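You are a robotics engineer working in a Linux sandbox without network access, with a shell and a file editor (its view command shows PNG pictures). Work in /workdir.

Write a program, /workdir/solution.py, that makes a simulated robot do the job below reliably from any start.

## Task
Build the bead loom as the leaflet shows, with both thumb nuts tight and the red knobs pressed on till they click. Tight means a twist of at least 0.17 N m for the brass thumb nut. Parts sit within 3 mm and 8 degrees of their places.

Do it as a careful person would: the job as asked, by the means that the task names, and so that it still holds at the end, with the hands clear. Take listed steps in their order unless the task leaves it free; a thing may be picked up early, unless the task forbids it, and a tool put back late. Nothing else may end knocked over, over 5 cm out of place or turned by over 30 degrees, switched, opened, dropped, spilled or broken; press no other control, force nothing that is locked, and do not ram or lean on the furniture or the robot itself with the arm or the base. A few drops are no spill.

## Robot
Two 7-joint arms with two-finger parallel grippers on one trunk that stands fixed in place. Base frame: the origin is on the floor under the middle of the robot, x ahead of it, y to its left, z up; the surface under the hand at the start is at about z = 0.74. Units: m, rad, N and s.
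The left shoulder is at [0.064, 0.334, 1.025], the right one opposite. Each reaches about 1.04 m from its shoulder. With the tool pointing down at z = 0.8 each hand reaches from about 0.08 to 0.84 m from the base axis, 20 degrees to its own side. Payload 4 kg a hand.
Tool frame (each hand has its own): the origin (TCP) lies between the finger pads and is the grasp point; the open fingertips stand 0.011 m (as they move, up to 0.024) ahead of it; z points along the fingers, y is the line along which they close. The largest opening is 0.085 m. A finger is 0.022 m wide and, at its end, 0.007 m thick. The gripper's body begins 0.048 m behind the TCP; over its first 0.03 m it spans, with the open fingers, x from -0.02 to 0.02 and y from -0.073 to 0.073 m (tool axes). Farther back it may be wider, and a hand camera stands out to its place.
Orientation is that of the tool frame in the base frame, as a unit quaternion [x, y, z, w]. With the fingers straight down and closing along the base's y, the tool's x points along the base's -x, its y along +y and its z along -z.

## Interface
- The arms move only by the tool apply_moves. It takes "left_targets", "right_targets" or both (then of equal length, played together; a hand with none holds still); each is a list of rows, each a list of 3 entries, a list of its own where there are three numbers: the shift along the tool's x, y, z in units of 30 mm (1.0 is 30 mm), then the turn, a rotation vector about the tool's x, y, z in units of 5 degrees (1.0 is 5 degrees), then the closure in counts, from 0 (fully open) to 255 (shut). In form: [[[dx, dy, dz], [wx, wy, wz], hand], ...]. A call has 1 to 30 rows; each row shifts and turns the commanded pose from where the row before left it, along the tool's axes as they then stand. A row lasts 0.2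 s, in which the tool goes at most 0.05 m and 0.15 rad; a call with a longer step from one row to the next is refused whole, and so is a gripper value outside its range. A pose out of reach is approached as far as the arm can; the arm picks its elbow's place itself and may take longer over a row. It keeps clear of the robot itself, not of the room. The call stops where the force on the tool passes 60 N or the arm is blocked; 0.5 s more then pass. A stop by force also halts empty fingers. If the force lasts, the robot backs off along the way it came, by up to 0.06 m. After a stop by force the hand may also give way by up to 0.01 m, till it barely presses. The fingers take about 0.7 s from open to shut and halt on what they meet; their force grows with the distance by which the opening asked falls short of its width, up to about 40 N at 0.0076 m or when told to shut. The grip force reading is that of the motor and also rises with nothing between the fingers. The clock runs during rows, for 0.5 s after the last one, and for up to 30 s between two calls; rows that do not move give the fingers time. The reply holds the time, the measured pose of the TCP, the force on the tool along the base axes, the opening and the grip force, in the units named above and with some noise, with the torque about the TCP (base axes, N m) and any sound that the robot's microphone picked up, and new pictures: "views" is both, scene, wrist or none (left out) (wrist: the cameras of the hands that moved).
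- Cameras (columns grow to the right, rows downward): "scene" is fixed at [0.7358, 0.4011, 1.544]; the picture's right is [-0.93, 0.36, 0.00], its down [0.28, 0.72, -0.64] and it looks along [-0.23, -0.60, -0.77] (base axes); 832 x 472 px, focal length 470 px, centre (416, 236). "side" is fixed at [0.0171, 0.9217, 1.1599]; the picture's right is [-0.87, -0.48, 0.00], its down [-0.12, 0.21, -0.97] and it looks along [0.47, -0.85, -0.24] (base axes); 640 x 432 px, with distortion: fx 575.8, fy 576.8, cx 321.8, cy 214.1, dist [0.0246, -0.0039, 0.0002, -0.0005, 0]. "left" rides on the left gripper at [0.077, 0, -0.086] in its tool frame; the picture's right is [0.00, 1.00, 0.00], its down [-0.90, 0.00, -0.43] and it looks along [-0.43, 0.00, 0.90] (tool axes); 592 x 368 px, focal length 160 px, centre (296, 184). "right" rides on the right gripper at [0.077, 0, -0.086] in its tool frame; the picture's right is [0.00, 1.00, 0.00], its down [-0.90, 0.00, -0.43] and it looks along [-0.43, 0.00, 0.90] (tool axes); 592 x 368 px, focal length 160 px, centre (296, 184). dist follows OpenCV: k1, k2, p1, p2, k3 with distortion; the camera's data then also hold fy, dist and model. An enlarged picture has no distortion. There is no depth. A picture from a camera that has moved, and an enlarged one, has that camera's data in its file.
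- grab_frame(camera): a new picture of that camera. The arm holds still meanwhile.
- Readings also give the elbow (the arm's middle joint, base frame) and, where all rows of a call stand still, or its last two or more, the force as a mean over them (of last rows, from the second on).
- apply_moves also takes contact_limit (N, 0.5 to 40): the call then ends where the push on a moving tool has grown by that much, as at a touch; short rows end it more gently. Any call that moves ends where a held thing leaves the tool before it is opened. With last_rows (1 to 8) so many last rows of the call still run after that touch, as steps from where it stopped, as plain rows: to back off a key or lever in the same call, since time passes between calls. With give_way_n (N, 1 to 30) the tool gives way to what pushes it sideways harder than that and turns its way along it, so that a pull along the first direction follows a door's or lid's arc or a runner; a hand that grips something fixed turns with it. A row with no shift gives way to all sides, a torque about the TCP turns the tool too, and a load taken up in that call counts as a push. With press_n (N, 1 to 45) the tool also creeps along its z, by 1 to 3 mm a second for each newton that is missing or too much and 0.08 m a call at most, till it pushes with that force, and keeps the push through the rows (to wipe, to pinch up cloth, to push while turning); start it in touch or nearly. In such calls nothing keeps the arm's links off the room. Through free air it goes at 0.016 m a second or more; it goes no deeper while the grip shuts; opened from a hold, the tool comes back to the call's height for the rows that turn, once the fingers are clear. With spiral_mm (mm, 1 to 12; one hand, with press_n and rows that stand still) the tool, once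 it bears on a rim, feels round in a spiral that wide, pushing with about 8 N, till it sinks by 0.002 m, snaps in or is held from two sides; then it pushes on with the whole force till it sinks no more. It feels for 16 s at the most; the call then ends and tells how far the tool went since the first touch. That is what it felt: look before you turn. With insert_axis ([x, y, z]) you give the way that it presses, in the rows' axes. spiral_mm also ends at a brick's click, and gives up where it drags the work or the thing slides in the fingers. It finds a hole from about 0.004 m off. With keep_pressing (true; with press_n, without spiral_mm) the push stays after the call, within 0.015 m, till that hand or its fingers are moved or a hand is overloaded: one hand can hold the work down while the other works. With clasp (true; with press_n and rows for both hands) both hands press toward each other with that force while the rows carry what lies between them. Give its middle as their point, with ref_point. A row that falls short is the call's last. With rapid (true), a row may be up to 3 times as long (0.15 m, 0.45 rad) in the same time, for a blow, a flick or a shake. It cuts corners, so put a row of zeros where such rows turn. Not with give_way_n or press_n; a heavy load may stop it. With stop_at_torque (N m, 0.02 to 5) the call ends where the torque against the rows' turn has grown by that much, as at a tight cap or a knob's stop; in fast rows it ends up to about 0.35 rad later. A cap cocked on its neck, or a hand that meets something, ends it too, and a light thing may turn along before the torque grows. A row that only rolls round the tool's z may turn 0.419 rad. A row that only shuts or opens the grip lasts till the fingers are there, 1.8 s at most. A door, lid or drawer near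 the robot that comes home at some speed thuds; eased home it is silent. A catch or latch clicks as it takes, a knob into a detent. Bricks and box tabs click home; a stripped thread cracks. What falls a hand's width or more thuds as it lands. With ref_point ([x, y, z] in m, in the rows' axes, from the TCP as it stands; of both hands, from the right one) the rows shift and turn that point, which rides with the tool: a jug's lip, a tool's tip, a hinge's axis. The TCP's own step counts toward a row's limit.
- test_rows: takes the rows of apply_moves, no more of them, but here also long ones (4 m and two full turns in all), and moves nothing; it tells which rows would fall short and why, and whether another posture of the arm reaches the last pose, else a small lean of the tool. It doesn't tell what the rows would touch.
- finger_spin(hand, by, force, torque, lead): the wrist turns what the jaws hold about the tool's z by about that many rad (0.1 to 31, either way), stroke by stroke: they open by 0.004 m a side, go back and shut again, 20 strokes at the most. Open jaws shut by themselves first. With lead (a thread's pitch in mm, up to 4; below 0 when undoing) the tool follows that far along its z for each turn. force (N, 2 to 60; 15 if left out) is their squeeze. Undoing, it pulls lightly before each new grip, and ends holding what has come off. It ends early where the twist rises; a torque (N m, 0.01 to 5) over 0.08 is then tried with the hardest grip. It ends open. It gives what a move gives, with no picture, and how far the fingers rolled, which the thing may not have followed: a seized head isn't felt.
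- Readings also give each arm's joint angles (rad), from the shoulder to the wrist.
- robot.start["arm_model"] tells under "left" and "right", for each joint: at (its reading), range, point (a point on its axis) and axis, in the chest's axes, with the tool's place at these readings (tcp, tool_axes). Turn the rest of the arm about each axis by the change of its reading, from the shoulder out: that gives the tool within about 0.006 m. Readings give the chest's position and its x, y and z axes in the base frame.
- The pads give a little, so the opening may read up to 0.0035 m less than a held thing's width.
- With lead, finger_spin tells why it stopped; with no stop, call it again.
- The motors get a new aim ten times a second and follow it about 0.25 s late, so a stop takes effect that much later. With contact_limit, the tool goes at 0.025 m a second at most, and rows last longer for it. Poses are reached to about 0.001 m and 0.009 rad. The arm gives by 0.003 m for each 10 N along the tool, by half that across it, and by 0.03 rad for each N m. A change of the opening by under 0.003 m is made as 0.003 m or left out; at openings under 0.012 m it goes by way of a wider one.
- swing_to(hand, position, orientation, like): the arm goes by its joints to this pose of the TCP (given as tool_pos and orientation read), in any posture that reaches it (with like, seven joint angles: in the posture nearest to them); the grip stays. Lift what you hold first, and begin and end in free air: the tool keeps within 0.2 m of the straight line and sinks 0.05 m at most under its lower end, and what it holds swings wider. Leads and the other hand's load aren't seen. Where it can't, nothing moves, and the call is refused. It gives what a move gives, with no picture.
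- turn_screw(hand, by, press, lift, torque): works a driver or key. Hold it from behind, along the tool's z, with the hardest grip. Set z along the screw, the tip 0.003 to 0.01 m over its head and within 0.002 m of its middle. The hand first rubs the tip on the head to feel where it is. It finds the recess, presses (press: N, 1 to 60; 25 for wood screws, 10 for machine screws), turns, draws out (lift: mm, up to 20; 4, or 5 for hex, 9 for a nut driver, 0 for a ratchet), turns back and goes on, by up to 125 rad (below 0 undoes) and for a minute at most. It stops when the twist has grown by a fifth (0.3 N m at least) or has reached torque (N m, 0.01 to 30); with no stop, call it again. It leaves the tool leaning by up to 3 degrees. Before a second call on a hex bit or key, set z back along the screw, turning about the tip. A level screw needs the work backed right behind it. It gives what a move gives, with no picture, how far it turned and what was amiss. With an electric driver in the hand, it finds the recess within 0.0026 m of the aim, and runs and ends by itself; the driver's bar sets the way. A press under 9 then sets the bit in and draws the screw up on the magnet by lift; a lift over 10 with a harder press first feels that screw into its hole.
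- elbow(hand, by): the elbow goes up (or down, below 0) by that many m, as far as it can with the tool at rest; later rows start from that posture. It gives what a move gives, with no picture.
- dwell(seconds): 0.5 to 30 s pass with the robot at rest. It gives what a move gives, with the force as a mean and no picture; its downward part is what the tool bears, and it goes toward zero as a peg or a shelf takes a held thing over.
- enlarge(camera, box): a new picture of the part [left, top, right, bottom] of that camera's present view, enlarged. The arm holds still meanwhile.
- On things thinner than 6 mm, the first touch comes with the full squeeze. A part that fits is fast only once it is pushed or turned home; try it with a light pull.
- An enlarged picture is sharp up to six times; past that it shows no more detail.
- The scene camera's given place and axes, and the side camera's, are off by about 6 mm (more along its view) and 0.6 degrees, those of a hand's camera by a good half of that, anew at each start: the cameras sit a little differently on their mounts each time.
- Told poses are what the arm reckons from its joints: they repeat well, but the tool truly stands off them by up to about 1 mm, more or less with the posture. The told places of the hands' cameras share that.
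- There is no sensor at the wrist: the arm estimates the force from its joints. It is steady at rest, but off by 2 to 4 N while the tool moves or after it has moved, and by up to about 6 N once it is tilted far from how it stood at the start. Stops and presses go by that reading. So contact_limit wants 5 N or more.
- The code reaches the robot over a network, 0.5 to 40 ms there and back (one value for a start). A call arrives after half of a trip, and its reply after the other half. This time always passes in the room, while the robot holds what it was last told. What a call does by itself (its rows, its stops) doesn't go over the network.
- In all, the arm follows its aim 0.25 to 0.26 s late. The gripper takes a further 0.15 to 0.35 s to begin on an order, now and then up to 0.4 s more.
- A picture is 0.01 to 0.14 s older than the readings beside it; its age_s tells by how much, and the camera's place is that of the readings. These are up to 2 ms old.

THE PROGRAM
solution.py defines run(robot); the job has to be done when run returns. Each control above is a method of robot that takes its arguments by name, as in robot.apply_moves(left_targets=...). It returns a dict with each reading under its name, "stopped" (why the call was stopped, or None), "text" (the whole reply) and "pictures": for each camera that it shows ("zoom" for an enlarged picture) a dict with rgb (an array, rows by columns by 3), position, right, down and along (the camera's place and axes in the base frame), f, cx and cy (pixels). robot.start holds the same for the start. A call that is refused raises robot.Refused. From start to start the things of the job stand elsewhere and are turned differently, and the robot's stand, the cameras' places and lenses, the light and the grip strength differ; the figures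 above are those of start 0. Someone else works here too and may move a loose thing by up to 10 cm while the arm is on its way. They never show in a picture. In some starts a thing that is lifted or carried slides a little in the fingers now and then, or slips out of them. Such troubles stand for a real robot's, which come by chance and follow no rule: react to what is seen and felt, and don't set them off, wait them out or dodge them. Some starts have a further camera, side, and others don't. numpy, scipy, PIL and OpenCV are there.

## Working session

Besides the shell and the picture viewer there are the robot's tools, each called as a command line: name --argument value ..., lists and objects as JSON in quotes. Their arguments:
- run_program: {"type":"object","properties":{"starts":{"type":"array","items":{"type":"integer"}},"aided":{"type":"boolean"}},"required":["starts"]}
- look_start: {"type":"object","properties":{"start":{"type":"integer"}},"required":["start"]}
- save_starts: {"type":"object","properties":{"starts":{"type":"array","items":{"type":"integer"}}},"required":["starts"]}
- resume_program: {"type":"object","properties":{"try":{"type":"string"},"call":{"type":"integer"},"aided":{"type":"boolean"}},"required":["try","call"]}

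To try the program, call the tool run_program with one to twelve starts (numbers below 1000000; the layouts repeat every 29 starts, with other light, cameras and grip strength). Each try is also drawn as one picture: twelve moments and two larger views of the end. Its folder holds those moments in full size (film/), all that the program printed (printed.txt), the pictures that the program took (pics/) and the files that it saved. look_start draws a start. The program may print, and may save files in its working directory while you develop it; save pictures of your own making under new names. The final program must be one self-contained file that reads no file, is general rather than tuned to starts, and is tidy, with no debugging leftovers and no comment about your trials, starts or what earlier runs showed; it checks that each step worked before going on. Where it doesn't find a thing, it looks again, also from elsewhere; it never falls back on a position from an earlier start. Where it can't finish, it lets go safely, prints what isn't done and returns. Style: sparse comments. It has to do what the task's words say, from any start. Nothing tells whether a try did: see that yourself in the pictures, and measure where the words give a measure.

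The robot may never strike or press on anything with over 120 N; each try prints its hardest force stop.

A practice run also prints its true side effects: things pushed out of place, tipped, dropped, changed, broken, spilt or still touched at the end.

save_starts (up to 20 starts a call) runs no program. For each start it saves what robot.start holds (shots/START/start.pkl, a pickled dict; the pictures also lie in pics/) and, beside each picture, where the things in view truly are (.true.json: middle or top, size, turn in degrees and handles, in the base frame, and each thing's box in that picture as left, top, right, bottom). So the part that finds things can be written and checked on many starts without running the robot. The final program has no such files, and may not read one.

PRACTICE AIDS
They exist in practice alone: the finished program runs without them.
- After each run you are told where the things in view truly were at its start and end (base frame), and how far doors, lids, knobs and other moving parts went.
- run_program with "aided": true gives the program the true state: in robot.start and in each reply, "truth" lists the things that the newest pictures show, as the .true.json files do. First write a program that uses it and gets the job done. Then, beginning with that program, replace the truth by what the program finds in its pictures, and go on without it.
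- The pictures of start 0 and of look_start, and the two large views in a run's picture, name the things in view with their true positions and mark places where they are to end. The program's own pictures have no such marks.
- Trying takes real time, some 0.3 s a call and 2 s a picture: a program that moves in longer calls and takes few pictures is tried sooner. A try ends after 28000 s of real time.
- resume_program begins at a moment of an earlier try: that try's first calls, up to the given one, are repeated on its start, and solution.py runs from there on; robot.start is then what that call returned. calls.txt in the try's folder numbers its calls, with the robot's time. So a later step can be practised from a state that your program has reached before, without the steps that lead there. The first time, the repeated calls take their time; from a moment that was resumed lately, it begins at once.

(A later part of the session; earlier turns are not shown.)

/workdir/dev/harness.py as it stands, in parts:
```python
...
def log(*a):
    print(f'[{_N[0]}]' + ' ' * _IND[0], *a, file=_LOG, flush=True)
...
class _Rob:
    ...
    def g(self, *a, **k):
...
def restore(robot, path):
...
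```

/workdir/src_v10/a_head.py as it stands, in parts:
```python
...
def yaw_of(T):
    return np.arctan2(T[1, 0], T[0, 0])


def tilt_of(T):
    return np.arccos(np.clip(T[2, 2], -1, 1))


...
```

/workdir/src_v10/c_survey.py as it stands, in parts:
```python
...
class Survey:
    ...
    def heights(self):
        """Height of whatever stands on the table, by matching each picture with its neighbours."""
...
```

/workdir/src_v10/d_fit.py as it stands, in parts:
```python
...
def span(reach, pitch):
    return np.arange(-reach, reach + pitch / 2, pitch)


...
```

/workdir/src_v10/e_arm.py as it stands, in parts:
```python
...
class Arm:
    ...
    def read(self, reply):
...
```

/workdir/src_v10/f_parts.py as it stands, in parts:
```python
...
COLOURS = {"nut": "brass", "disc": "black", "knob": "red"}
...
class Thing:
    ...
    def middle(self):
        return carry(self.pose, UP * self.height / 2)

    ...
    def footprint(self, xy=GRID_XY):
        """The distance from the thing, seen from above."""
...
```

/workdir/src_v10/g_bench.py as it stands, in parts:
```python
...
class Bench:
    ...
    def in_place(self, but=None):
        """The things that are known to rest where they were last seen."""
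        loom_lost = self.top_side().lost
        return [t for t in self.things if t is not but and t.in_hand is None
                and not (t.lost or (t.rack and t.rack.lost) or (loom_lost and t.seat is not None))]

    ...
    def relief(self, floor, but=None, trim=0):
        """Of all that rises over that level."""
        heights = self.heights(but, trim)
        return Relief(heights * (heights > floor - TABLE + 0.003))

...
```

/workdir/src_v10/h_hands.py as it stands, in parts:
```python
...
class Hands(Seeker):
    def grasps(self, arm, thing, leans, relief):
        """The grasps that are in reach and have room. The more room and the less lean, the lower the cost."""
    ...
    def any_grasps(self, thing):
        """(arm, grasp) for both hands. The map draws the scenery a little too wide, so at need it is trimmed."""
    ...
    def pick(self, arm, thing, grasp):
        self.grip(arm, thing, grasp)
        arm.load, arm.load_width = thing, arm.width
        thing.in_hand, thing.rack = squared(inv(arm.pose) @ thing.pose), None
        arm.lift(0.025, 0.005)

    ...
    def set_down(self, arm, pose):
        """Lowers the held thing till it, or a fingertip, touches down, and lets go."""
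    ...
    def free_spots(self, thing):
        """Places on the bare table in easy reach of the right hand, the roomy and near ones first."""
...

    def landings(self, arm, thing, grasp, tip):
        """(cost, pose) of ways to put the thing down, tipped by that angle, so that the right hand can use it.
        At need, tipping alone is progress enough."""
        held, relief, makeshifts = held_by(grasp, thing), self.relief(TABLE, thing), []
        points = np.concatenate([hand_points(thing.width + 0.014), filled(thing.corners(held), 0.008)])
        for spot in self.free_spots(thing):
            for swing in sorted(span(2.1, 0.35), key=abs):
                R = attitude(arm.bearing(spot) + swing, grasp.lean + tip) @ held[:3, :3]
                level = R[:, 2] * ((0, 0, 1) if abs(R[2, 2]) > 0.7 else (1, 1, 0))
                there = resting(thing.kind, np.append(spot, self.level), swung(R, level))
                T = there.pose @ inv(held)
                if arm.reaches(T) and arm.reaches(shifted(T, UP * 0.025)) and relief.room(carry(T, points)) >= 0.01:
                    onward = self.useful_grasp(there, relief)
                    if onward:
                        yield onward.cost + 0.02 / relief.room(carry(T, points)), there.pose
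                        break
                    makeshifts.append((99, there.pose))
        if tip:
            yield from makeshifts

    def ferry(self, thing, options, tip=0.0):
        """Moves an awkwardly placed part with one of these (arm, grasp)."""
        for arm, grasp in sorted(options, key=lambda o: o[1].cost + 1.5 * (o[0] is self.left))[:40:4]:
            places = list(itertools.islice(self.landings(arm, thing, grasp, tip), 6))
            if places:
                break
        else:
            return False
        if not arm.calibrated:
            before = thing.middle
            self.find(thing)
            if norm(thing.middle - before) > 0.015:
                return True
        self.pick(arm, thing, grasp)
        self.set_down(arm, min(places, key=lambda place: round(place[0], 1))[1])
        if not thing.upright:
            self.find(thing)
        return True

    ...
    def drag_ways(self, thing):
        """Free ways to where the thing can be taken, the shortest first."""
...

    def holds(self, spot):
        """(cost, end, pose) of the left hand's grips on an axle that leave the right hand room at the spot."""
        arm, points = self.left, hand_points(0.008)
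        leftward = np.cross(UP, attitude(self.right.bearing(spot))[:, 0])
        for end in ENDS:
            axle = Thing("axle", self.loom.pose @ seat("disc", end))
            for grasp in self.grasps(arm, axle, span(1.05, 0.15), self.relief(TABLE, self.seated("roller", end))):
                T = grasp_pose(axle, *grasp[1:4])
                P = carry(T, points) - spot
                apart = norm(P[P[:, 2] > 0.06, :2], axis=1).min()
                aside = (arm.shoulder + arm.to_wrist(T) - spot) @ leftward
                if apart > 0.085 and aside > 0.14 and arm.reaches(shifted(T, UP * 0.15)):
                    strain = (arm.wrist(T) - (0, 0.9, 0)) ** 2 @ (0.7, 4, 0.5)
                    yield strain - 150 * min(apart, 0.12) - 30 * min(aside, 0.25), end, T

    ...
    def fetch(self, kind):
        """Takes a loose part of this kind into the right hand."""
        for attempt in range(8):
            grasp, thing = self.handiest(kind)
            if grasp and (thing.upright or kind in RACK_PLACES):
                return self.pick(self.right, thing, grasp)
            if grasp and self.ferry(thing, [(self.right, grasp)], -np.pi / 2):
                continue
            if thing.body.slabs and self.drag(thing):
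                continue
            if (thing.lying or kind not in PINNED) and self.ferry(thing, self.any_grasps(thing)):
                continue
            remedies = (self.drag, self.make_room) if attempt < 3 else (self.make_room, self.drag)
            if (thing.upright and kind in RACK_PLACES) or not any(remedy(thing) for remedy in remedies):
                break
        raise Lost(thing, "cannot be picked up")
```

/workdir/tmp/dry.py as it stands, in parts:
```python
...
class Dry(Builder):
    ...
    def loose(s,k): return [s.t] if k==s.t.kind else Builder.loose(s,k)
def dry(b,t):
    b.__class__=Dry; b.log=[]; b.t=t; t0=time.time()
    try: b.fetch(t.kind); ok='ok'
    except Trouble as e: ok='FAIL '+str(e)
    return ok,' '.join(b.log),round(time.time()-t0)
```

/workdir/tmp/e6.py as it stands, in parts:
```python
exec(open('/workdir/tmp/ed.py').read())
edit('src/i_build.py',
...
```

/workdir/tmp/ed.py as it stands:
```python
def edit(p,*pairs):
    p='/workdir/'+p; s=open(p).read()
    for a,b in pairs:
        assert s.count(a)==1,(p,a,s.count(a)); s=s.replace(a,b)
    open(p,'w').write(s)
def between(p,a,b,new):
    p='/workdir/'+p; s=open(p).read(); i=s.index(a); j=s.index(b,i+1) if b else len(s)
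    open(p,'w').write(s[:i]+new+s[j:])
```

```bash
cd /workdir && ls runs/063_start175 | grep -v dbg_ | tr '\n' ' ' | cut -c1-1500; cat runs/063_start175/printed.txt | tail -15; cat tmp/d145.py tmp/dry.py tmp/st.py
```

```text
calls.txt film film.png fits.pkl log.txt pics printed.txt solution.py state_0055_prepare.pkl state_0065_fetch.pkl state_0079_take_in.pkl state_0080_find.pkl state_0096_step.pkl state_0106_fetch.pkl state_0130_put_on.pkl state_0130_step.pkl state_0140_fetch.pkl state_0165_put_on.pkl state_0165_step.pkl state_0175_fetch.pkl state_0194_put_on.pkl state_0194_step.pkl state_0204_fetch.pkl state_0224_put_on.pkl state_0224_step.pkl state_0235_fetch.pkl state_0253_put_on.pkl state_0253_step.pkl state_0268_fetch.pkl state_0270_take_in.pkl state_0271_find.pkl state_0291_find.pkl state_0307_take_in.pkl state_0321_find.pkl state_0349_find.pkl state_0380_find.pkl state_0408_fetch.pkl state_0410_take_in.pkl state_0411_find.pkl state_0496_take_in.pkl state_0497_find.pkl state_0578_fetch.pkl state_0603_put_on.pkl state_0603_step.pkl state_0607_take_in.pkl state_0608_find.pkl state_0628_take_in.pkl state_0629_find.pkl state_0649_take_in.pkl state_0650_find.pkl state_0670_take_in.pkl state_0671_find.pkl state_0691_take_in.pkl state_0692_find.pkl state_0712_take_in.pkl state_0713_find.pkl state_0733_take_in.pkl 
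Stopped: the plain side cannot be picked up. Not done: plain side, thumb nut, thumb nut, ratchet disc, ratchet disc, knob, knob
real 3055 s; ['79:settle:the spacer slipped out of the fingers', '270:line_up:the plain side slipped out of the fingers', '307:review:a comb has left its hole', '410:line_up:the comb slipped out of the fingers', '496:find:the comb was not found', '607:fetch:the plain side cannot be picked up', '628:fetch:the plain side cannot be picked up', '649:fetch:the plain side cannot be picked up', '670:fetch:the plain side cannot be picked up', '691:fetch:the plain side cannot be picked up', '712:fetch:the plain side cannot be picked up', '733:fetch:the plain side cannot be picked up']
exec(open('/workdir/tmp/dry.py').read())
b=restore(None,'runs/056_start145/state_0249_take_in.pkl'); t=b.loose('comb')[0]; t.lost=False
print(t.middle, dry(b,t), t.middle)
"""dry-run fetch for random resting poses"""
exec(open('/workdir/tmp/st.py').read())
def extend(b):
    s=b.scenery; s[s>.265]=0
    slope=ndimage.binary_opening(s>.1,np.ones((1,16)))&(s<.13)
    for back,h in enumerate(np.linspace(.1,.27,40)): s=np.maximum(s,np.roll(slope,back,0)*np.float32(h))
    b.scenery=s
class Dry(Builder):
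    def pick(s,arm,t,g): s.log.append(f'{arm.side[0]}{g.lean:.1f}')
    def set_down(s,arm,pose): s.t.pose=pose
    def find(s,t,shift=0):
        if t.kind in REVERSIBLE and t.pose[2,2]<-.5: t.pose=t.reversed().pose
    def drag(s,t):
        for T,stroke,way in s.strokes(t):
            s.log.append(('drag%.0f'%(norm(way)*1e3)) if stroke is way else 'roll'); t.pose=shifted(t.pose,way); return True
        s.log.append('nodrag'); return False
    def grip(s,arm,t,g): s.log.append('room'); arm.go=lambda *a,**k: True; arm.jaws=lambda *a: None
    def loose(s,k): return [s.t] if k==s.t.kind else Builder.loose(s,k)
def dry(b,t):
    b.__class__=Dry; b.log=[]; b.t=t; t0=time.time()
    try: b.fetch(t.kind); ok='ok'
    except Trouble as e: ok='FAIL '+str(e)
    return ok,' '.join(b.log),round(time.time()-t0)
exec(open('/workdir/tmp/load.py').read())
import gzip
_h=open('/workdir/dev/harness.py').read()
_N=[0]
exec(_h[_h.index('def restore'):_h.index('for _n, _f in list')])
exec(_h[_h.index('def ps'):_h.index('class _Rob')])
```

```bash
cd /workdir && cat > tmp/d175.py <<'E'
exec(open('/workdir/tmp/dry.py').read())
b=restore(None,'runs/063_start175/state_0608_find.pkl'); t=b.loose('plain')[0]; t.lost=False
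print(t.middle, np.degrees(yaw_of(t.pose)), t.upright,t.lying,t.on_edge, tilt_of(t.pose), b.loom.middle, np.degrees(yaw_of(b.loom.pose)))
for x in b.things: print(x.kind, x.middle.round(3), x.lost, x.seat is not None)
H=b.heights()
im=np.clip(H/0.13*255,0,255).astype(np.uint8); im[(H>0)]=np.maximum(im[H>0],60)
cv2.imwrite('tmp/h175.png',cv2.resize(im[::-1,::-1],None,fx=1.5,fy=1.5,interpolation=cv2.INTER_NEAREST))
print(list(b.drag_ways(t))[:5])
rel=b.relief(t.underside,t)
print(sorted(b.grasps(b.right,t,span(.125,.125),rel))[:3])
print(len(b.any_grasps(t)))
print(dry(b,t), t.middle)
E
python3 tmp/d175.py
```

```text
[ 0.501 -0.172  0.747] 90.92325678687493 True False False 0.00036312523761943005 [ 0.571 -0.168  0.746] -93.3696848852319
plain [ 0.501 -0.172  0.747] False False
bolted [ 0.571 -0.168  0.746] False False
rack [0.565 0.032 0.75 ] False False
spacer [ 0.556 -0.205  0.792] False True
comb [ 0.58  -0.243  0.792] False True
roller [ 0.559 -0.276  0.804] False True
rack [ 0.617 -0.387  0.75 ] False False
spacer [ 0.56  -0.129  0.792] False True
comb [ 0.589 -0.095  0.792] False True
roller [ 0.572 -0.059  0.804] False True
nut [0.667 0.15  0.746] False False
nut [ 0.761 -0.419  0.746] False False
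disc [0.394 0.093 0.745] False False
disc [ 0.376 -0.263  0.745] False False
knob [ 0.453 -0.225  0.75 ] False False
knob [0.743 0.098 0.75 ] False False
[]
[]
0
('FAIL the plain side cannot be picked up', 'nodrag nodrag', 7) [ 0.501 -0.172  0.747]
```

View /workdir/tmp/h175.png

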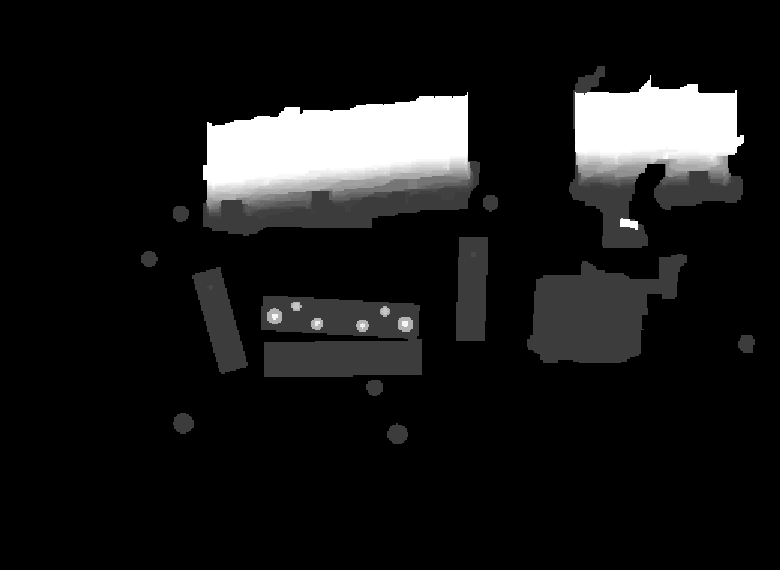

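```bash
cd /workdir && cat src/a_head.py src/b_shot.py src/e_arm.py src/f_parts.py
```

```text
"""Builds the bead loom: spacers, combs, rollers, plain side, nuts, discs, knobs."""
import collections
import functools
import itertools

import cv2
import numpy as np
from scipy import ndimage
from scipy.spatial import cKDTree
from scipy.spatial.transform import Rotation

MM = 0.001
TABLE = 0.74
UP = np.array([0.0, 0.0, 1.0])


class Trouble(Exception):
    """A step did not work out."""


# ---------------------------------------------------------------- geometry

def frame(p=(0, 0, 0), R=None):
    T = np.eye(4)
    T[:3, 3] = p
    if R is not None:
        T[:3, :3] = R
    return T


def turn(vector):
    return Rotation.from_rotvec(vector).as_matrix()


def turn_of(R):
    return Rotation.from_matrix(R).as_rotvec()


def flat(x, y, z, yaw=0.0):
    return frame((x, y, z), turn(UP * yaw))


def yaw_of(T):
    return np.arctan2(T[1, 0], T[0, 0])


def tilt_of(T):
    return np.arccos(np.clip(T[2, 2], -1, 1))


def carry(T, P):
    return np.asarray(P) @ T[:3, :3].T + T[:3, 3]


def shifted(T, by):
    return frame(T[:3, 3] + by, T[:3, :3])


def nudged(T, step):
    return T @ frame(step[:3], turn(step[3:]))


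def swung(R, axis):
    """The attitude R, turned the shortest way till its z lies along axis."""
    across = np.cross(R[:, 2], unit(axis))
    return turn(unit(across) * np.arcsin(min(norm(across), 1))) @ R


def wrap(angle):
    return (angle + np.pi) % (2 * np.pi) - np.pi


def unit(v):
    return v / (np.linalg.norm(v, axis=-1, keepdims=True) + 1e-12)


inv = np.linalg.inv
norm = np.linalg.norm


def fingertip(width):
    """How far the fingertips stand ahead of the TCP at this opening."""
    return np.sqrt(0.057 ** 2 - (width / 2 - 0.0058) ** 2) - 0.033


def hand_blocks(width):
    """The hand as tapered blocks in the tool frame, eight corners each."""
    tip, h = fingertip(width), width / 2

    def block(x, near, far):
        return np.array([(a, b, z) for y0, y1, z in (near, far) for a in x for b in (y0, y1)])

    finger = [block((-0.011, 0.011), (h, h + 0.008, tip), (h, h + 0.015, tip - 0.012)),
              block((-0.011, 0.011), (h, h + 0.015, tip - 0.012), (h, h + 0.015, tip - 0.038)),
              block((-0.014, 0.014), (h + 0.006, h + 0.016, tip - 0.032), (h, h + 0.031, tip - 0.043)),
              block((-0.019, 0.019), (h, h + 0.031, tip - 0.041), (0.005, 0.064 + 0.1 * width, -0.09))]
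    return finger + [b * (1, -1, 1) for b in finger] + [
        block((-0.017, 0.017), (-0.02, 0.02, -0.046), (-0.045, 0.045, -0.075)),
        block((-0.04, 0.04), (-0.04, 0.04, -0.092), (-0.048, 0.048, -0.26)),
        block((-0.062, -0.033), (-0.017, 0.017, -0.078), (-0.017, 0.017, -0.12)),
        block((0.06, 0.097), (-0.016, 0.016, -0.079), (-0.016, 0.016, -0.115)),
        block((0.03, 0.078), (-0.047, 0.047, -0.133), (-0.047, 0.047, -0.16))]


# ---------------------------------------------------------------- pictures

class Shot:
    """A hand camera's picture. The arm's mount correction applies to it at all times."""

    def __init__(self, picture, arm):
        self.rgb = np.asarray(picture["rgb"], np.uint8)
        self.f = picture["f"]
        self.centre = np.array([picture["cx"], picture["cy"]]) - 0.5
        axes = np.array([picture[k] for k in ("right", "down", "along")]).T
        self.told = frame(picture["position"], Rotation.from_matrix(axes).as_matrix())
        self.arm, self.tool = arm, arm.pose
        self.size = np.array(self.rgb.shape[1::-1])
        self.smooth = cv2.GaussianBlur(self.rgb.astype(np.float32), (0, 0), 0.8)
        self.clear = self.past_fingers(arm, MM if arm.calibrated else 6 * MM)

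    @property
    def pose(self):
        return self.told @ self.arm.mount

    @property
    def eye(self):
        return self.pose[:3, 3]

    def pixels(self, P):
        return P[..., :2] / np.maximum(P[..., 2:], 0.01) * self.f + self.centre

    def project(self, P):
        return self.pixels(carry(inv(self.pose), P))

    def on_level(self, uv, z):
        uv = (np.asarray(uv, float) - self.centre) / self.f
        ray = np.concatenate([uv, np.ones_like(uv[..., :1])], -1) @ self.pose[:3, :3].T
        return self.eye + ray * ((z - self.eye[2]) / ray[..., 2])[..., None]

    def level_map(self, z):
        """Homography from (x, y) on the level z to pixels."""
        K = np.array([[self.f, 0, self.centre[0]], [0, self.f, self.centre[1]], [0, 0, 1]])
        return K @ inv(self.pose)[:3] @ np.array([[1, 0, 0], [0, 1, 0], [0, 0, z], [0, 0, 1]])

    def cover(self, corners):
        """1 where the picture shows the block with these corners, else 0."""
        hull = cv2.convexHull(self.project(corners).astype(np.int32))
        return cv2.fillConvexPoly(np.zeros(self.rgb.shape[:2], np.uint8), hull, 1)

    def past_fingers(self, arm, margin):
        blocks = [block + margin * np.sign(block - block.mean(0)) for block in hand_blocks(arm.width)[:9]]
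        return 1 - np.max([self.cover(carry(arm.pose, block)) for block in blocks], 0)

    def past_load(self):
        load = self.arm.load
        if load:
            self.clear &= 1 - self.cover(load.corners(self.tool @ load.in_hand))
        return self

    def shows(self, uv, border=3):
        inside = ((uv > border) & (uv < self.size - 1 - border)).all(-1)
        at = np.clip(np.rint(uv), 0, self.size - 1).astype(int)
        return inside & (self.clear[at[..., 1], at[..., 0]] > 0)

    def colours(self, uv):
        at = [uv[..., 1], uv[..., 0]]
        return np.stack([ndimage.map_coordinates(self.smooth[..., k], at, order=1, mode="nearest")
                         for k in range(3)], -1)


# ---------------------------------------------------------------- arms

OPEN = 0.0852


class Slipped(Trouble):
    """What the hand held has left it."""


def attitude(heading, lean=0.0, roll=0.0):
    """Fingers down with the camera toward heading; lean swings the fingers to the camera's side."""
    return turn(UP * heading) @ turn((roll, -lean, 0)) @ np.diag([1.0, -1, -1])


def tilt_and_heading(R):
    tilt = unit(np.cross(-UP, R[:3, 2])) * np.arccos(np.clip(-R[2, 2], -1, 1))
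    return tilt, yaw_of(turn(-tilt) @ R[:3, :3])


class Arm:
    def __init__(self, robot, side):
        self.robot, self.side = robot, side
        model = robot.start["arm_model"][side]
        joints = np.array(model["point"]) + robot.start["chest position"]
        self.shoulder = np.append(joints[0, :2], joints[1, 2])
        self.upper, self.fore = norm(joints[3] - joints[1]), norm(joints[5] - joints[3])
        self.reach, self.limits, self.cramped = self.upper + self.fore - 0.016, np.array([2.2, 1.95, 2.4]), False
        self.hand_length = norm(np.subtract(model["tcp"], model["point"][5]))
        self.roll_sign = np.sign(model["axis"][6][2])
        self.mount, self.calibrated = np.eye(4), False
        self.closure, self.load, self.load_width, self.clicks = 0, None, 0.0, 0
        self.read(robot.start)
        self.aim, self.trail = self.pose, [self.pose]
        first = Shot(robot.start["pictures"][side], self)
        self.lens = first.f, first.centre, first.size
        self.camera = inv(self.pose) @ first.told
        self.white = np.full(3, 190.0)
        self.white = table_colour(first)

    def read(self, reply):
        def own(name):
            return reply[f"{self.side}_{name}"]

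        self.pose = frame(own("tool_pos"), Rotation.from_quat(own("orientation")).as_matrix())
        self.force, self.torque = np.array(own("wrist_force")), np.array(own("ft_torque"))
        self.width, self.joints = own("grip_width"), own("joint angles")
        self.stopped, self.text = reply["stopped"], reply["text"]

    @property
    def at(self):
        return self.pose[:3, 3]

    def bearing(self, p):
        return np.arctan2(p[1] - self.shoulder[1], p[0] - self.shoulder[0])

    def to_wrist(self, T):
        return T[:3, 3] - self.hand_length * T[:3, 2] - self.shoulder

    def stretch(self, T):
        return norm(self.to_wrist(T))

    def wrist(self, T):
        """How far the last three joints stand from their middles when the elbow is up."""
        out, far = unit(self.to_wrist(T)), self.stretch(T)
        up = unit(UP - out[2] * out)
        dip = np.arccos(np.clip((far ** 2 + self.fore ** 2 - self.upper ** 2) / (2 * far * self.fore), -1, 1))
        fore = np.cos(dip) * out - np.sin(dip) * up
        hinge = unit(np.cross(fore, T[:3, 2]))
        return np.arccos(np.clip([hinge @ np.cross(up, out), fore @ T[:3, 2], -hinge @ T[:3, 1]], -1, 1))

    def twist(self, T):
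        return abs(wrap(tilt_and_heading(T)[1] - self.bearing(T[:3, 3])))

    def reaches(self, T):
        return 0.25 < self.stretch(T) < self.reach and self.twist(T) < 2.4 and (self.wrist(T) < self.limits).all()

    def eased(self, T):
        """The pose, tipped as far as it takes to bring it into reach."""
        axis = unit(np.cross(T[:3, 3] - self.shoulder, UP))
        for angle in np.arange(0, 1, 0.01):
            tipped = frame(T[:3, 3], turn(axis * angle) @ T[:3, :3])
            if self.stretch(tipped) < self.reach + 0.003 and self.wrist(tipped)[1] < self.limits[1] + 0.02:
                break
        return tipped

    def line(self, start, goal, step=0.04):
        """Poses along a straight way; the wrist turns the way round that its joint allows."""
        (tilt0, head0), (tilt1, head1) = tilt_and_heading(start), tilt_and_heading(goal)
        p0, p1 = start[:3, 3], goal[:3, 3]
        wound = self.roll_sign * self.joints[6] if start is self.aim and self.twist(start) > 2.5 else 0
        twist0, twist1 = wound + wrap(head0 - self.bearing(p0) - wound), wrap(head1 - self.bearing(p1))
        if abs(wrap(twist1 - twist0)) < 0.3:
            twist1 = twist0 + wrap(twist1 - twist0)
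        head0, head1 = self.bearing(p0) + twist0, self.bearing(p1) + twist1
        count = int(max(norm(p1 - p0) / step, np.hypot(head1 - head0, norm(tilt1 - tilt0)) / 0.135)) + 1
        return [self.eased(frame(p0 + t * (p1 - p0),
                                 turn(tilt0 + t * (tilt1 - tilt0)) @ attitude(head0 + t * (head1 - head0))))
                for t in np.arange(1, count + 1) / count]

    def send(self, rows, **options):
        self.read(self.robot.apply_moves(**{f"{self.side}_targets": rows}, **options))
        self.clicks += any(line.startswith("heard") and ("snap" in line or "click" in line)
                           for line in self.text.splitlines())
        if "out of reach" in self.text:
            self.aim, self.cramped = self.pose, True
            self.reach, self.limits = self.reach - 0.003, self.limits - (0.1, 0.02, 0.05)
            raise Trouble("the arm fell short of a pose")
        if "the measured one" in self.text:
            self.aim = self.pose
        elif self.stopped or "press_n" in options:
            self.recall(0)
        if self.load and self.width < self.load_width - 0.005:
            raise Slipped(f"the {self.load.name} slipped out of the fingers")

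    def recall(self, slack=1.1 * MM):
        """Corrects the record of the commanded pose where it has drifted from the measured one."""
        off = inv(self.aim) @ self.pose
        self.aim = frame((self.pose if norm(off[:3, 3]) > slack else self.aim)[:3, 3],
                         (self.pose if norm(turn_of(off[:3, :3])) > 0.013 else self.aim)[:3, :3])

    def row(self, step):
        return [(step[:3] / 0.03).tolist(), (np.degrees(step[3:]) / 5).tolist(), self.closure]

    def follow(self, way, rest=0, **options):
        """Sends the poses as rows. False if something stopped the hand."""
        rows, aims, aim = [], [], self.aim
        for goal in way:
            gap = inv(aim) @ goal
            for left in range(int(max(norm(gap[:3, 3]) / 0.047, norm(turn_of(gap[:3, :3])) / 0.145)) + 1, 0, -1):
                gap = inv(aim) @ goal
                step = np.concatenate([(gap[:3, 3] / left).round(4), (turn_of(gap[:3, :3]) / left).round(3)])
                rows.append(self.row(step))
                aim = nudged(aim, step)
                aims.append(aim)
        rows += [self.row(np.zeros(6))] * rest
        aims += [aim] * rest
        self.trail = [self.aim] + aims
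        for i in range(0, len(rows), 30):
            self.aim = aims[i:i + 30][-1]
            self.send(rows[i:i + 30], **options)
            if self.stopped:
                return False
        return True

    def back_off(self):
        """Goes back a stretch along the last way."""
        reached = np.argmin([norm(aim - self.pose) for aim in self.trail])
        self.follow(self.trail[reached::-1][:12], 1)

    def go(self, goal, step=0.04, rest=0, **options):
        return self.follow(self.line(self.aim, goal, step), rest, **options)

    def lift(self, by, step=0.02, rest=0, **options):
        return self.go(shifted(self.aim, UP * by), step, rest, **options)

    def spin(self, angle, pace, rest=0, **options):
        """Rolls the tool about its z, clockwise when it points down."""
        count = int(abs(angle) / pace) + 1
        step = np.array([0, 0, 0, 0, 0, round(angle / count, 3)])
        self.trail = [nudged(self.aim, i * step) for i in range(count + 1)]
        self.aim = self.trail[-1]
        self.send([self.row(step)] * count + [self.row(0 * step)] * rest, **options)

    def press(self, newtons, most, until=lambda: False):
        """Pushes straight down with that force, if it meets something within most."""
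        idle, start = self.force[2], self.at[2]
        for _ in range(25):
            missing = newtons - (self.force[2] - idle)
            if missing < 1 or until():
                return True
            if start - self.at[2] > most or not self.lift(-np.clip(missing / 3000, MM, 0.004), 1.2 * MM, rest=1):
                break
        return False

    def raise_elbow(self):
        if abs(self.joints[2]) > 1:
            self.read(self.robot.elbow(hand=self.side, by=0.4))
            self.recall()

    def unwind(self):
        """Brings the arm into its usual posture: elbow up, fingers down, wrist not twisted."""
        ahead = self.bearing(self.at)
        goal = self.eased(frame(self.at, attitude(ahead)))
        self.cramped = False
        self.read(self.robot.swing_to(
            hand=self.side, position=self.at.tolist(), like=[self.roll_sign * ahead, 0.3, 0, 1.8, 0, 1, 0],
            orientation=Rotation.from_matrix(goal[:3, :3]).as_quat().tolist()))
        self.aim = self.pose

    def unload(self):
        self.follow([frame(self.at, self.aim[:3, :3])], 1)

    def jaws(self, width):
        self.closure = int(np.clip(round(255 * (1 - width / OPEN)), 0, 255))
        self.follow([], 2)

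    def settle(self, goal, points, within=0.3 * MM):
        """Brings points that ride with the tool to where goal puts them. The aim moves in coarse steps,
        so a few aims are tried and the best is kept."""
        tried, aim = [], goal
        self.recall()
        for attempt in range(9):
            self.go(aim, 0.02, rest=1)
            miss = carry(goal, points) - carry(self.pose, points)
            worst = norm(miss[:, :2], axis=1).max()
            if worst < within * (1 + 0.1 * attempt):
                return
            tried.append((worst, self.aim))
            dither = 0.1 * MM * attempt * np.array([np.cos(2.4 * attempt), np.sin(2.4 * attempt), 0])
            swing = turn_of(goal[:3, :3] @ self.pose[:3, :3].T)
            aim = frame(aim[:3, 3] + 0.8 * miss.mean(0) * (1, 1, 0) + dither,
                        turn(0.6 * swing * (np.abs(swing) > 0.006)) @ aim[:3, :3])
        self.go(min(tried, key=lambda t: t[0])[1], rest=1)

    def trace_pads(self):
        self.jaws(OPEN)
        shots = [self.look(carry(self.pose, face), 0.004) for face in Pads.FACES]
        for shot in shots:
            shot.clear[:] = 1
        pose = search(Pads(), self.pose, shots, sweep(span(3, 0.3), span(3, 0.3), span(3, 0.4)))
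        pose, share, traces = fit(Pads(), pose, shots, (2, 2, 2, 10, 10, 10))
        return [trace.weeded(pose) for trace in traces if share > 0.85]

    def glance(self):
        return Shot(self.robot.grab_frame(camera=self.side)["pictures"][self.side], self)

    def look(self, points, margin=0.012):
        """An enlarged picture round the points."""
        f, centre, size = self.lens
        P = carry(inv(self.pose @ self.camera @ self.mount), np.reshape(points, (-1, 3)))
        scale = f / np.maximum(P[:, 2:], 0.03)
        low, high = (centre + ((P[:, :2] - margin) * scale).min(0), centre + ((P[:, :2] + margin) * scale).max(0))
        low, high = np.clip(low, 0, size), np.clip(high, 0, size)
        half = size / 2 * np.clip(((high - low) / size).max(), 1 / 6, 0.9)
        middle = np.clip((low + high) / 2, half, size - half)
        box = np.concatenate([middle - half, middle + half]).round(1).tolist()
        return Shot(self.robot.enlarge(camera=self.side, box=box)["pictures"]["zoom"], self)


# ---------------------------------------------------------------- the kit

BOLT, COMB, ROLLER = (38, -12), (74, 14), (109, -5)
ENDS = (-1, 1)
SLAB = [(260, 56, 0, 12, "wood")]
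PIN_HOLES = [(end * x, y, 4.25, 12, "wood") for end in ENDS for x, y in (COMB, ROLLER)]
BOLT_HOLES = [(end * BOLT[0], BOLT[1], 3.4, 12, "wood") for end in ENDS]
BOLTS = Body([(end * BOLT[0], BOLT[1], 2.9, 12, 120.7, "steel") for end in ENDS])
BODIES = {
    "bolted": Body(slabs=SLAB, holes=PIN_HOLES),
    "plain": Body(slabs=SLAB, holes=PIN_HOLES + BOLT_HOLES),
    "rack": Body(slabs=[(170, 46, 0, 20, "wood")]),
    "spacer": Body([(0, 0, 9, 0.7, 79.3, "wood")], holes=[(0, 0, 3.65, 79.3, "wood")]),
    "comb": Body([(0, 0, 4, 1.7, 11, "wood"), (0, 0, 6.3, 11.5, 89.5, "wood"), (0, 0, 7, 15, 86, "steel"),
                  (0, 0, 4, 90, 99.3, "wood")]),
    "roller": Body([(0, 0, 4, 1.7, 11, "wood"), (0, 0, 12, 12, 89, "wood"), (0, 0, 4, 90, 123.5, "wood")]),
    "nut": Body([(0, 0, 12.3, 0.7, 10.3, "brass")]),
    "disc": Body([(0, 0, 15.7, 0.5, 8.5, "black")], rough=0.5),
    "knob": Body([(0, 0, 12.7, 1, 17.3, "red")]),
    "axle": Body([(0, 0, 4, 0, 20.5, "wood")]),
}
NAMES = {"bolted": "bolted side", "plain": "plain side", "nut": "thumb nut", "disc": "ratchet disc"}
# Width between the fingers, height, and how far above its foot the fingertips take it.
SIZES = {kind: np.array(size) * MM for kind, size in {
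    "bolted": (56, 12, 1.5), "rack": (46, 20, 2), "plain": (56, 12, 1.5), "spacer": (18, 80, 55),
    "comb": (14, 101, 65), "roller": (24, 125, 65), "nut": (25, 11, 2), "disc": (32, 9, 1.5),
    "knob": (26, 20, 4), "axle": (8, 22, 4)}.items()}
# Where on the bolted side a part belongs; its foot's height where it first meets its place and when home;
# and how far above home it may come to rest before it is screwed or pressed on.
SEATS = {"spacer": (BOLT, 122, 12, 4), "comb": (COMB, 12, 1, 4), "roller": (ROLLER, 12, 1, 4),
         "plain": ((0, 0), 126, 92, 2), "nut": (BOLT, 122, 104, 10), "disc": (ROLLER, 126, 104, 2),
         "knob": (ROLLER, 126, 115, 5)}
# What a part has to meet, about the middle of its place.
MOUTHS = {"spacer": Body([(0, 0, 2.9, 100, 120.7, "steel")]), "comb": Body(holes=[(0, 0, 4.25, 12, "wood")]),
          "plain": Body([(end * ROLLER[0], ROLLER[1], r, z0, z1, "wood") for end in ENDS
                         for r, z0, z1 in ((12, 13, 90), (4, 91, 124.5))]),
          "disc": Body([(0, 0, 4, 104, 124.5, "wood")], holes=[(0, 0, 2.4, 126, "wood")]),
          "knob": Body([(0, 0, 4, 113, 124.5, "wood")], holes=[(0, 0, 2.4, 126, "wood")])}
MOUTHS.update(roller=MOUTHS["comb"], nut=Body([(0, 0, 2.9, 104, 120.7, "steel")]))
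RACK_PLACES = {"spacer": (0.058, 0, 0.02), "comb": (0, 0, 0.009), "roller": (-0.058, 0, 0.009)}
PINNED = ("comb", "roller")
REVERSIBLE = ("spacer", "comb", "nut", "disc")
COLOURS = {"nut": "brass", "disc": "black", "knob": "red"}
STEPS = [(kind, end) for kind in SEATS for end in (ENDS if kind != "plain" else (0,))]


def seat(kind, end):
    (x, y), _, home, _ = SEATS[kind]
    return frame(np.array([end * x, y, home]) * MM)


def on_side(heading):
    return turn(UP * heading) @ turn((0, np.pi / 2, 0))


def resting(kind, point, R):
    """A part of this kind that rests on the point in the attitude R."""
    width, height, _ = SIZES[kind]
    middle = point + UP * (height * abs(R[2, 2]) + width * norm(R[:2, 2])) / 2
    return Thing(kind, frame(middle - R[:, 2] * height / 2, R))


def filled(corners, pitch):
    """Points that fill the block with these eight corners."""
    corners = corners.reshape(2, 2, 2, 3)
    mixes = [np.linspace((1, 0), (0, 1), 2 + int(norm(np.diff(corners, axis=k), axis=-1).max() / pitch))
             for k in range(3)]
    return np.einsum("ai,bj,ck,ijkd->abcd", *mixes, corners).reshape(-1, 3)


class Thing:
    def __init__(self, kind, pose, rack=None):
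        self.kind, self.pose, self.rack = kind, pose, rack
        self.name, self.body = NAMES.get(kind, kind), BODIES[kind]
        self.width, self.height, self.grip = SIZES[kind]
        self.origin, self.seat, self.in_hand = pose[:3, 3], None, None
        self.lost = self.done = False
        self.twists = []

    @property
    def middle(self):
        return carry(self.pose, UP * self.height / 2)

    @property
    def underside(self):
        return self.corners()[:, 2].min()

    @property
    def upright(self):
        return self.pose[2, 2] > 0.7

    @property
    def lying(self):
        return abs(self.pose[2, 2]) <= 0.7 and not self.body.slabs

    @property
    def on_edge(self):
        return self.body.slabs and not self.upright

    @property
    def length(self):
        """Its extent along the x of its level frame."""
        return self.body.slabs[0][0] if self.body.slabs else self.height if self.lying else self.width

    def thickness(self, hand):
        """Its width between the fingers of a hand in that attitude."""
        return self.height if abs(hand[:3, 1] @ self.pose[:3, 2]) > 0.7 else self.width

    def level_frame(self):
        return flat(*self.middle, np.arctan2(self.pose[1, 2], self.pose[0, 2]) if self.lying else yaw_of(self.pose))

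    def reversed(self):
        return Thing(self.kind, self.pose @ frame(UP * self.height, turn((np.pi, 0, 0))))

    def corners(self, pose=None):
        length = self.body.slabs[0][0] if self.body.slabs else self.width
        box = itertools.product((-length / 2, length / 2), (-self.width / 2, self.width / 2), (0, self.height))
        return carry(self.pose if pose is None else pose, list(box))

    def footprint(self, xy=GRID_XY):
        """The distance from the thing, seen from above."""
        if self.body.slabs:
            across = np.ptp(carry(inv(self.level_frame()), self.corners())[:, 1])
            return box_distance(xy, self.middle, yaw_of(self.pose), self.length, across)
        if self.lying:
            return box_distance(xy, self.middle, yaw_of(self.level_frame()), self.length, self.width)
        return norm(xy - self.middle[:2], axis=-1) - self.width / 2

    def stamp(self, heights):
        def raise_to(mask, z):
            heights[mask] = np.maximum(heights[mask], z - TABLE)

        if self.body.slabs or self.lying:
            raise_to(self.footprint() < CELL / 2, self.corners()[:, 2].max())
        extra = {"bolted": BOLTS.cylinders, "rack": [(0.058, 0, 0.003, 0.02, 0.036, "")]}.get(self.kind, [])
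        for x, y, r, z0, z1, _ in [] if self.lying else self.body.cylinders + extra:
            slant = np.sin(tilt_of(self.pose))
            for z in np.linspace(z0, z1, 2 + int(slant * (z1 - z0) / r)):
                p = carry(self.pose, (x, y, z))
                raise_to(norm(GRID_XY - p[:2], axis=-1) < r + CELL / 2, p[2] + r * slant + MM)


@functools.lru_cache
def hand_points(width):
    return np.concatenate([filled(block, 0.005 if block[0, 2] > -0.05 else 0.012) for block in hand_blocks(width)])


class Relief:
    """Tells how much room the hand has beside what stands on the table."""
    GAPS = (0.0025, 0.005, 0.01, 0.015, 0.025)

    def __init__(self, heights):
        self.grown = [cv2.dilate(heights, cv2.getStructuringElement(
            cv2.MORPH_ELLIPSE, (2 * round(gap / CELL) + 1,) * 2)) for gap in self.GAPS]

    def room(self, P):
        at, room = cell(P), 0.0
        for gap, heights in zip(self.GAPS, self.grown):
            below = heights[at]
            if ((below > 0) & (P[:, 2] - TABLE < below + gap / 2)).any():
                break
            room = gap
        return room
```

```bash
cd /workdir && cat dev/r.py dev/t.py; sed -n 1,200p dev/harness.py | head -150
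```

```text
_CASES = [('046_start125/state_0278_find', 13)]
def main(robot):
    c, n = min(_CASES, key=lambda c: norm(restore(robot, f'/workdir/runs/{c[0]}.pkl').right.at - robot.start['right_tool_pos']))
    b = restore(robot, f'/workdir/runs/{c}.pkl'); STEPS[n:] = []
    b.clutter = ndimage.binary_dilation(ndimage.binary_opening(ndimage.binary_erosion(b.clutter, iterations=3), np.ones((17, 17))) | (b.scenery > 0.03), iterations=3)
    b.get_clear(None)
    b.assemble()
    b.finish()
_DROP.update(spacer=0.4, comb=0.45, roller=0.4, plain=0.3, nut=0.2, disc=0.25, knob=0.25)


# ================= DEV HARNESS
import pickle, time, traceback, functools, sys
_FITS = []; _DROP = {}; _DROPS = collections.Counter(); _RNG = np.random.default_rng(); _B = [None]; _STACK = []
np.set_printoptions(suppress=True, linewidth=200, precision=2)
_LOG = open('log.txt', 'w'); _N = [0]; _D = [0]; _T0 = time.time(); _IND = [0]; _SUM = []; _LOST = [0]
def log(*a):
    print(f'[{_N[0]}]' + ' ' * _IND[0], *a, file=_LOG, flush=True)
def ps(T):
    return f'{(T[:3,3]*1000).round(1)} yaw {np.degrees(yaw_of(T)):.1f} ax {(T[:2,2]*1000).round(0)}'
class _Rob:
    def __init__(s, r): s._r = r; s.start = r.start; s.Refused = r.Refused; s.truth = []
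    def maybe_drop(s, kw):
        b = _B[0]; side = 'left' if 'left_targets' in kw else 'right'; arm = getattr(b, side); rows = kw[side + '_targets']
        if not arm.load: s.fuse = None; return
        if vars(s).get('fuse') is None:
            n = _DROPS[arm.load]; s.fuse = _RNG.choice([_RNG.integers(2, 8), _RNG.integers(5, 45), _RNG.integers(5, 45)]) if _RNG.random() < _DROP.get(arm.load.kind, 0) * 0.25 ** n else 1e9
        if len(kw) > 1 or 'slide_home' in _STACK: return
        s.fuse -= len(rows)
        if s.fuse >= 0: return
        k = max(1, len(rows) + s.fuse); s.fuse = 1e9; _DROPS[arm.load] += 1
        wide = int(255 * (1 - (arm.load.width + 0.008) / OPEN)); still = [[0, 0, 0], [0, 0, 0]]
        s._r.apply_moves(**{side + '_targets': (rows[:max(0, k - 3)] + [r[:2] + [wide] for r in rows[max(0, k - 3):k]] + [still + [wide]] * 3)[:30]})
        r = s._r.apply_moves(**{side + '_targets': [still + [255]] * 2}); _N[0] += 1
        r['stopped'] = 'DROPPED; the commanded pose is now the measured one'; r['text'] += '\n' + r['stopped']
        return r
    def __getattr__(s, k):
        if k.startswith('_'): raise AttributeError(k)
        def f(**kw):
            _N[0] += 1
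            r = s.maybe_drop(kw) if k == 'apply_moves' and _DROP else None
            r = r or getattr(s._r, k)(**kw)
            if r.get('truth'): s.truth = r['truth']; s.truths = (vars(s).get('truths', []) + [s.truth])[-4:]
            if k not in ('enlarge', 'grab_frame'):
                side = 'left' if 'left_targets' in kw else 'right'
                ex = [l for l in r['text'].split('\n') if not l.startswith(('left_', 'right_', 'chest', 'time')) and 'joints allow' not in l and 'stops so far' not in l]
                opt = {a: b for a, b in kw.items() if 'targets' not in a and 'axis' not in a}
                if (ex and k != 'elbow') or r['stopped']:
                    log('  >', k, opt, ex, 't', r.get('time'), r.get(side + '_tool_pos'), 'F', r.get(side + '_wrist_force'), 'T', r.get(side + '_ft_torque'), 'w', r.get(side + '_grip_width'))
            return r
        return f
def _pack(shots): return [dict(f=s.f, centre=s.centre, told=s.told, tool=s.tool, width=s.width, mount=s.arm.mount, white=s.arm.white, jpg=cv2.imencode('.jpg', s.rgb.astype(np.uint8), [1, 97, cv2.IMWRITE_JPEG_SAMPLING_FACTOR, cv2.IMWRITE_JPEG_SAMPLING_FACTOR_444])[1]) for s in shots]
_si = Shot.__init__
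def _shot_init(s, picture, arm):
    _si(s, picture, arm); s.width = arm.width
Shot.__init__ = _shot_init
_fit = fit
def fit(body, pose, shots, spread, screens=(), about=None, reaches=(6, 3, 2)):
    out = _fit(body, pose, shots, spread, screens, about, reaches)
    if 'refine' in sys._getframe(1).f_code.co_qualname: return out
    _FITS.append(dict(n=_D[0], call=_N[0], kind=next((k for k, b in BODIES.items() if b is body), 'x'), start=pose, pose=out[0], share=out[1], by=sys._getframe(1).f_code.co_name,
                      shots=_pack(shots)))
    name = next((k for k, b in BODIES.items() if b is body), 'x')
    d = inv(pose) @ out[0]
    log('fit', name, f'#{_D[0]} share {out[1]:.2f} n', sum(len(t.P) for t in out[2]), ps(out[0]), 'd', d[:3, 3] * 1000, (turn_of(d[:3, :3]) * 1000).round(0))
    ims = []
    for s in shots:
        im = cv2.resize(s.rgb.astype(np.uint8), None, fx=2, fy=2, interpolation=cv2.INTER_CUBIC)
        for t in out[2]:
            if t.shot is s:
                for u, m, w in zip(s.project(carry(out[0], t.P)), t.miss(out[0]), t.weight):
                    cv2.circle(im, tuple(int(v) for v in (u + .5) * 2), 1, (0, 255, 0) if abs(m) < 1 and w > .45 else (255, 0, 255), -1)
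        ims.append(im)
    cv2.imwrite(f'dbg_{_D[0]:03d}_{name}_c{_N[0]}.jpg', np.vstack(ims)[..., ::-1], [1, 80]); _D[0] += 1
    return out
def _short(a):
    if isinstance(a, Thing): return a.kind + str((a.middle * 1000).round(0)) + ('' if a.pose[2, 2] > .999 else str(a.pose[:3, 2].round(2)))
    if isinstance(a, Arm): return a.side
    if isinstance(a, Survey) or (isinstance(a, list) and a and not isinstance(a[0], float)): return ''
    if isinstance(a, np.ndarray): return ps(a) if a.shape == (4, 4) else '..'
    if isinstance(a, (tuple, list)): return '(' + ','.join(_short(x) for x in a[:6]) + ')'
    if isinstance(a, float): return f'{a:.4g}'
    return str(a)[:30]
def _wrap(cls, name):
    f = getattr(cls, name)
    def g(self, *a, **k):
        name == 'best_way' or log(name, *[_short(x) for x in a]); _IND[0] += 1; _STACK.append(name)
        if cls is not Arm: _B[0] = self
        if name == 'find': _save(self, 'find')
        try:
            r = f(self, *a, **k)
        except Trouble as e:
            if not hasattr(e, 'seen'):
                e.seen = 1; _LOST[0] += name == 'find'; log('!!!', type(e).__name__, e); _SUM.append(f'{_N[0]}:{name}:{str(e)[:60]}')
            if _LOST[0] > 2: raise RuntimeError('abort')
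            raise
        finally: _IND[0] -= 1; _STACK.pop()
        if name == 'settle':
            log(' miss', ((carry(a[0], a[1]) - carry(self.pose, a[1])) * 1000).round(2).tolist(), 'rot', (turn_of(a[0][:3, :3] @ self.pose[:3, :3].T) * 1000).round(0), 'F', self.force)
        elif name in ('measure_held', 'pick') and self.busy.load:
            log(' in_hand', ps(self.busy.load.in_hand), 'w', self.busy.width)
        elif name == 'hold_loom':
            log(' left', self.left.joints, self.left.width, self.left.force)
        elif name == 'calibrate':
            log(' mount', self.right.mount[:3, 3] * 1000, turn_of(self.right.mount[:3, :3]) * 1000)
        elif name == 'look_around':
            cv2.imwrite(f'dbg_{_D[0]:03d}_around_c{_N[0]}.jpg', np.vstack([np.hstack([s.rgb.astype(np.uint8) for s in r.shots[i:i + 2]]) for i in (0, 2)])[..., ::-1], [1, 85]); _D[0] += 1
            _FITS.append(dict(n=_D[0], call=_N[0], kind='x', by='around', shots=_pack(r.shots)))
            log(' truth', *sorted({f"{t['name'].split()[1]}{[round(v * 1000) for v in t['centre']]}t{t.get('tilt', 0):.0f}" for ts in vars(self.robot).get('truths', []) for t in ts if norm(a[0][:2] - t['centre'][:2]) < a[1] and ' ' in t['name']}))
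        elif name in ('measure_loom', 'scan', 'leads'): pass
        elif r is not None: log(' ->', _short(r))
        if name == 'take_stock':
            for t in self.things: log('   ', t.kind, ps(t.pose))
        if name in ('prepare', 'put_on', 'step', 'fetch', 'take_in'): _save(self, name)
        return r
    setattr(cls, name, g)
def _save(b, name):
    th = b.things
    ix = lambda t: th.index(t) if t in th else None
    st = {k: v for k, v in vars(b).items() if not isinstance(v, (Arm, Thing)) and k not in ('things', 'robot') and not callable(v)}
    st['scenery'] = st['scenery'].astype(np.float16)
    import gzip
    pickle.dump(dict(st=st, things=[{k: (ix(v) if k == 'rack' else v) for k, v in vars(t).items() if k != 'body'} for t in th], loom=ix(b.loom), busy=b.busy.side,
        arms={a.side: {k: (ix(v) if k == 'load' else v) for k, v in vars(a).items() if k != 'robot'} for a in (b.left, b.right)}), gzip.open(f'state_{_N[0]:04d}_{name}.pkl', 'wb'))
def restore(robot, path):
    import gzip, glob
    path = sorted(glob.glob(path))[-1]
    d = pickle.load(gzip.open(path)); b = Builder.__new__(Builder); vars(b).update(d['st']); b.scenery = b.scenery.astype(np.float32); b.robot = robot
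    b.things = [Thing(t['kind'], t['pose']) for t in d['things']]
    for t, s in zip(b.things, d['things']):
        vars(t).update(s); t.rack = None if s['rack'] is None else b.things[s['rack']]
        t.width, t.height, t.grip = SIZES[t.kind]
    b.loom = b.things[d['loom']]
    for k, v in d['arms'].items():
        a = Arm.__new__(Arm); vars(a).update(v); a.robot = robot; setattr(b, k, a); a.load = None if a.load is None else b.things[a.load]
    b.busy = getattr(b, d['busy'])
    if not hasattr(b, 'clutter'):
        b.clutter, b.loom_held = np.zeros(GRID, bool), False
        for a in (b.left, b.right): a.limits, a.cramped = np.array([2.2, 1.95, 2.4]), False
    for a in (b.left, b.right): a.trail = vars(a).get('trail', [a.pose])
    if not hasattr(b, 'held_end'): b.held_end = 0
    _N[0] = int(path.split('state_')[1][:4])
    return b
for _n, _f in list((n, c) for c in Builder.__mro__[:-1] for n, f in vars(c).items() if callable(f) and not isinstance(f, staticmethod)):
    if _n not in ('__init__', 'loose', 'heights', 'screens', 'build', 'standoff', 'travel', 'note', 'top_side', 'persist', 'useful_grasp', 'grasps', 'free_spots', 'guesses', 'vacant', 'board_guesses', 'round_guesses', 'post_guesses', 'set_scenery', 'seated', 'in_place', 'supports', 'riders', 'relief', 'landings', 'undone', 'assemble', 'any_grasps', 'holds', 'ways_on', 'handiest', 'grip_nut', 'grip', 'set_clutter', 'find_lost', 'strokes', 'drag_ways', 'topple_ways'): _wrap(_f, _n)
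_wrap(Arm, 'settle')
_run = run
def main(robot): _run(robot)
def run(robot):
    try: main(_Rob(robot))
    except Exception: log(traceback.format_exc()); print(traceback.format_exc().strip().split('\n')[-1][-100:])
    pickle.dump(_FITS, open('fits.pkl', 'wb'))
    print('real', round(time.time() - _T0), 's;', _SUM)
```

```bash
cd /workdir && cat > tmp/e1.py <<'E'
exec(open('/workdir/tmp/ed.py').read())
edit('/workdir/src/h_hands.py',
('''    def landings(self, arm, thing, grasp, tip):''','''    def landings(self, arm, thing, grasp, tip, spots):'''),
('''        for spot in self.free_spots(thing):
            for swing''','''        for spot in spots:
            for swing'''),
('''    def ferry(self, thing, options, tip=0.0):
        """Moves an awkwardly placed part with one of these (arm, grasp)."""
''','''    def ferry(self, thing, options, tip=0.0, away_from=None):
        """Moves an awkwardly placed part with one of these (arm, grasp)."""
        spots = [spot for spot in self.free_spots(thing) if not away_from or away_from.footprint(spot) > 0.1]
'''),
('self.landings(arm, thing, grasp, tip), 6)','self.landings(arm, thing, grasp, tip, spots), 6)'),
('''    def holds(self, spot):''','''    def clear_round(self, thing):
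        """Carries off a small part that hems the thing in."""
        gaps = {t: thing.footprint(t.middle[:2]) for t in self.in_place(thing) if t.kind in COLOURS and t.seat is None}
        return any(self.ferry(t, self.any_grasps(t), away_from=thing)
                   for t in sorted(gaps, key=gaps.get) if gaps[t] < 0.07)

    def holds(self, spot):'''),
('''            remedies = (self.drag, self.make_room) if attempt < 3 else (self.make_room, self.drag)
''','''            remedies = (self.drag, self.make_room, self.clear_round)[::1 if attempt < 3 else -1]
'''))
E
python3 tmp/e1.py && sed -i 's/^cv2.imwrite.*$//' tmp/d175.py && python3 - <<'E'
import re
s=open('/workdir/tmp/dry.py').read()
s=s.replace("def pick(s,arm,t,g): s.log.append(f'{arm.side[0]}{g.lean:.1f}')","def pick(s,arm,t,g): s.log.append(f'{arm.side[0]}{g.lean:.1f}'+('' if t is s.t else t.kind)); s.cur=t")
s=s.replace("def set_down(s,arm,pose): s.t.pose=pose","def set_down(s,arm,pose): s.cur.pose=pose")
open('/workdir/tmp/dry.py','w').write(s)
E
python3 tmp/d175.py | tail -2
```

```text
0
('FAIL the plain side cannot be picked up', 'nodrag nodrag', 7) [ 0.501 -0.172  0.747]Traceback (most recent call last):
  File "/workdir/tmp/e1.py", line 2, in <module>
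    edit('/workdir/src/h_hands.py',
    ~~~~^^^^^^^^^^^^^^^^^^^^^^^^^^^
    ('''    def landings(self, arm, thing, grasp, tip):''','''    def landings(self, arm, thing, grasp, tip, spots):'''),
    ^^^^^^^^^^^^^^^^^^^^^^^^^^^^^^^^^^^^^^^^^^^^^^^^^^^^^^^^^^^^^^^^^^^^^^^^^^^^^^^^^^^^^^^^^^^^^^^^^^^^^^^^^^^^^^^^^^^^^
    ...<18 lines>...
    ''','''            remedies = (self.drag, self.make_room, self.clear_round)[::1 if attempt < 3 else -1]
    ^^^^^^^^^^^^^^^^^^^^^^^^^^^^^^^^^^^^^^^^^^^^^^^^^^^^^^^^^^^^^^^^^^^^^^^^^^^^^^^^^^^^^^^^^^^^^^^^^^^^^^^
    '''))
    ^^^^^
  File "<string>", line 2, in edit
FileNotFoundError: [Errno 2] No such file or directory: '/workdir//workdir/src/h_hands.py'
```

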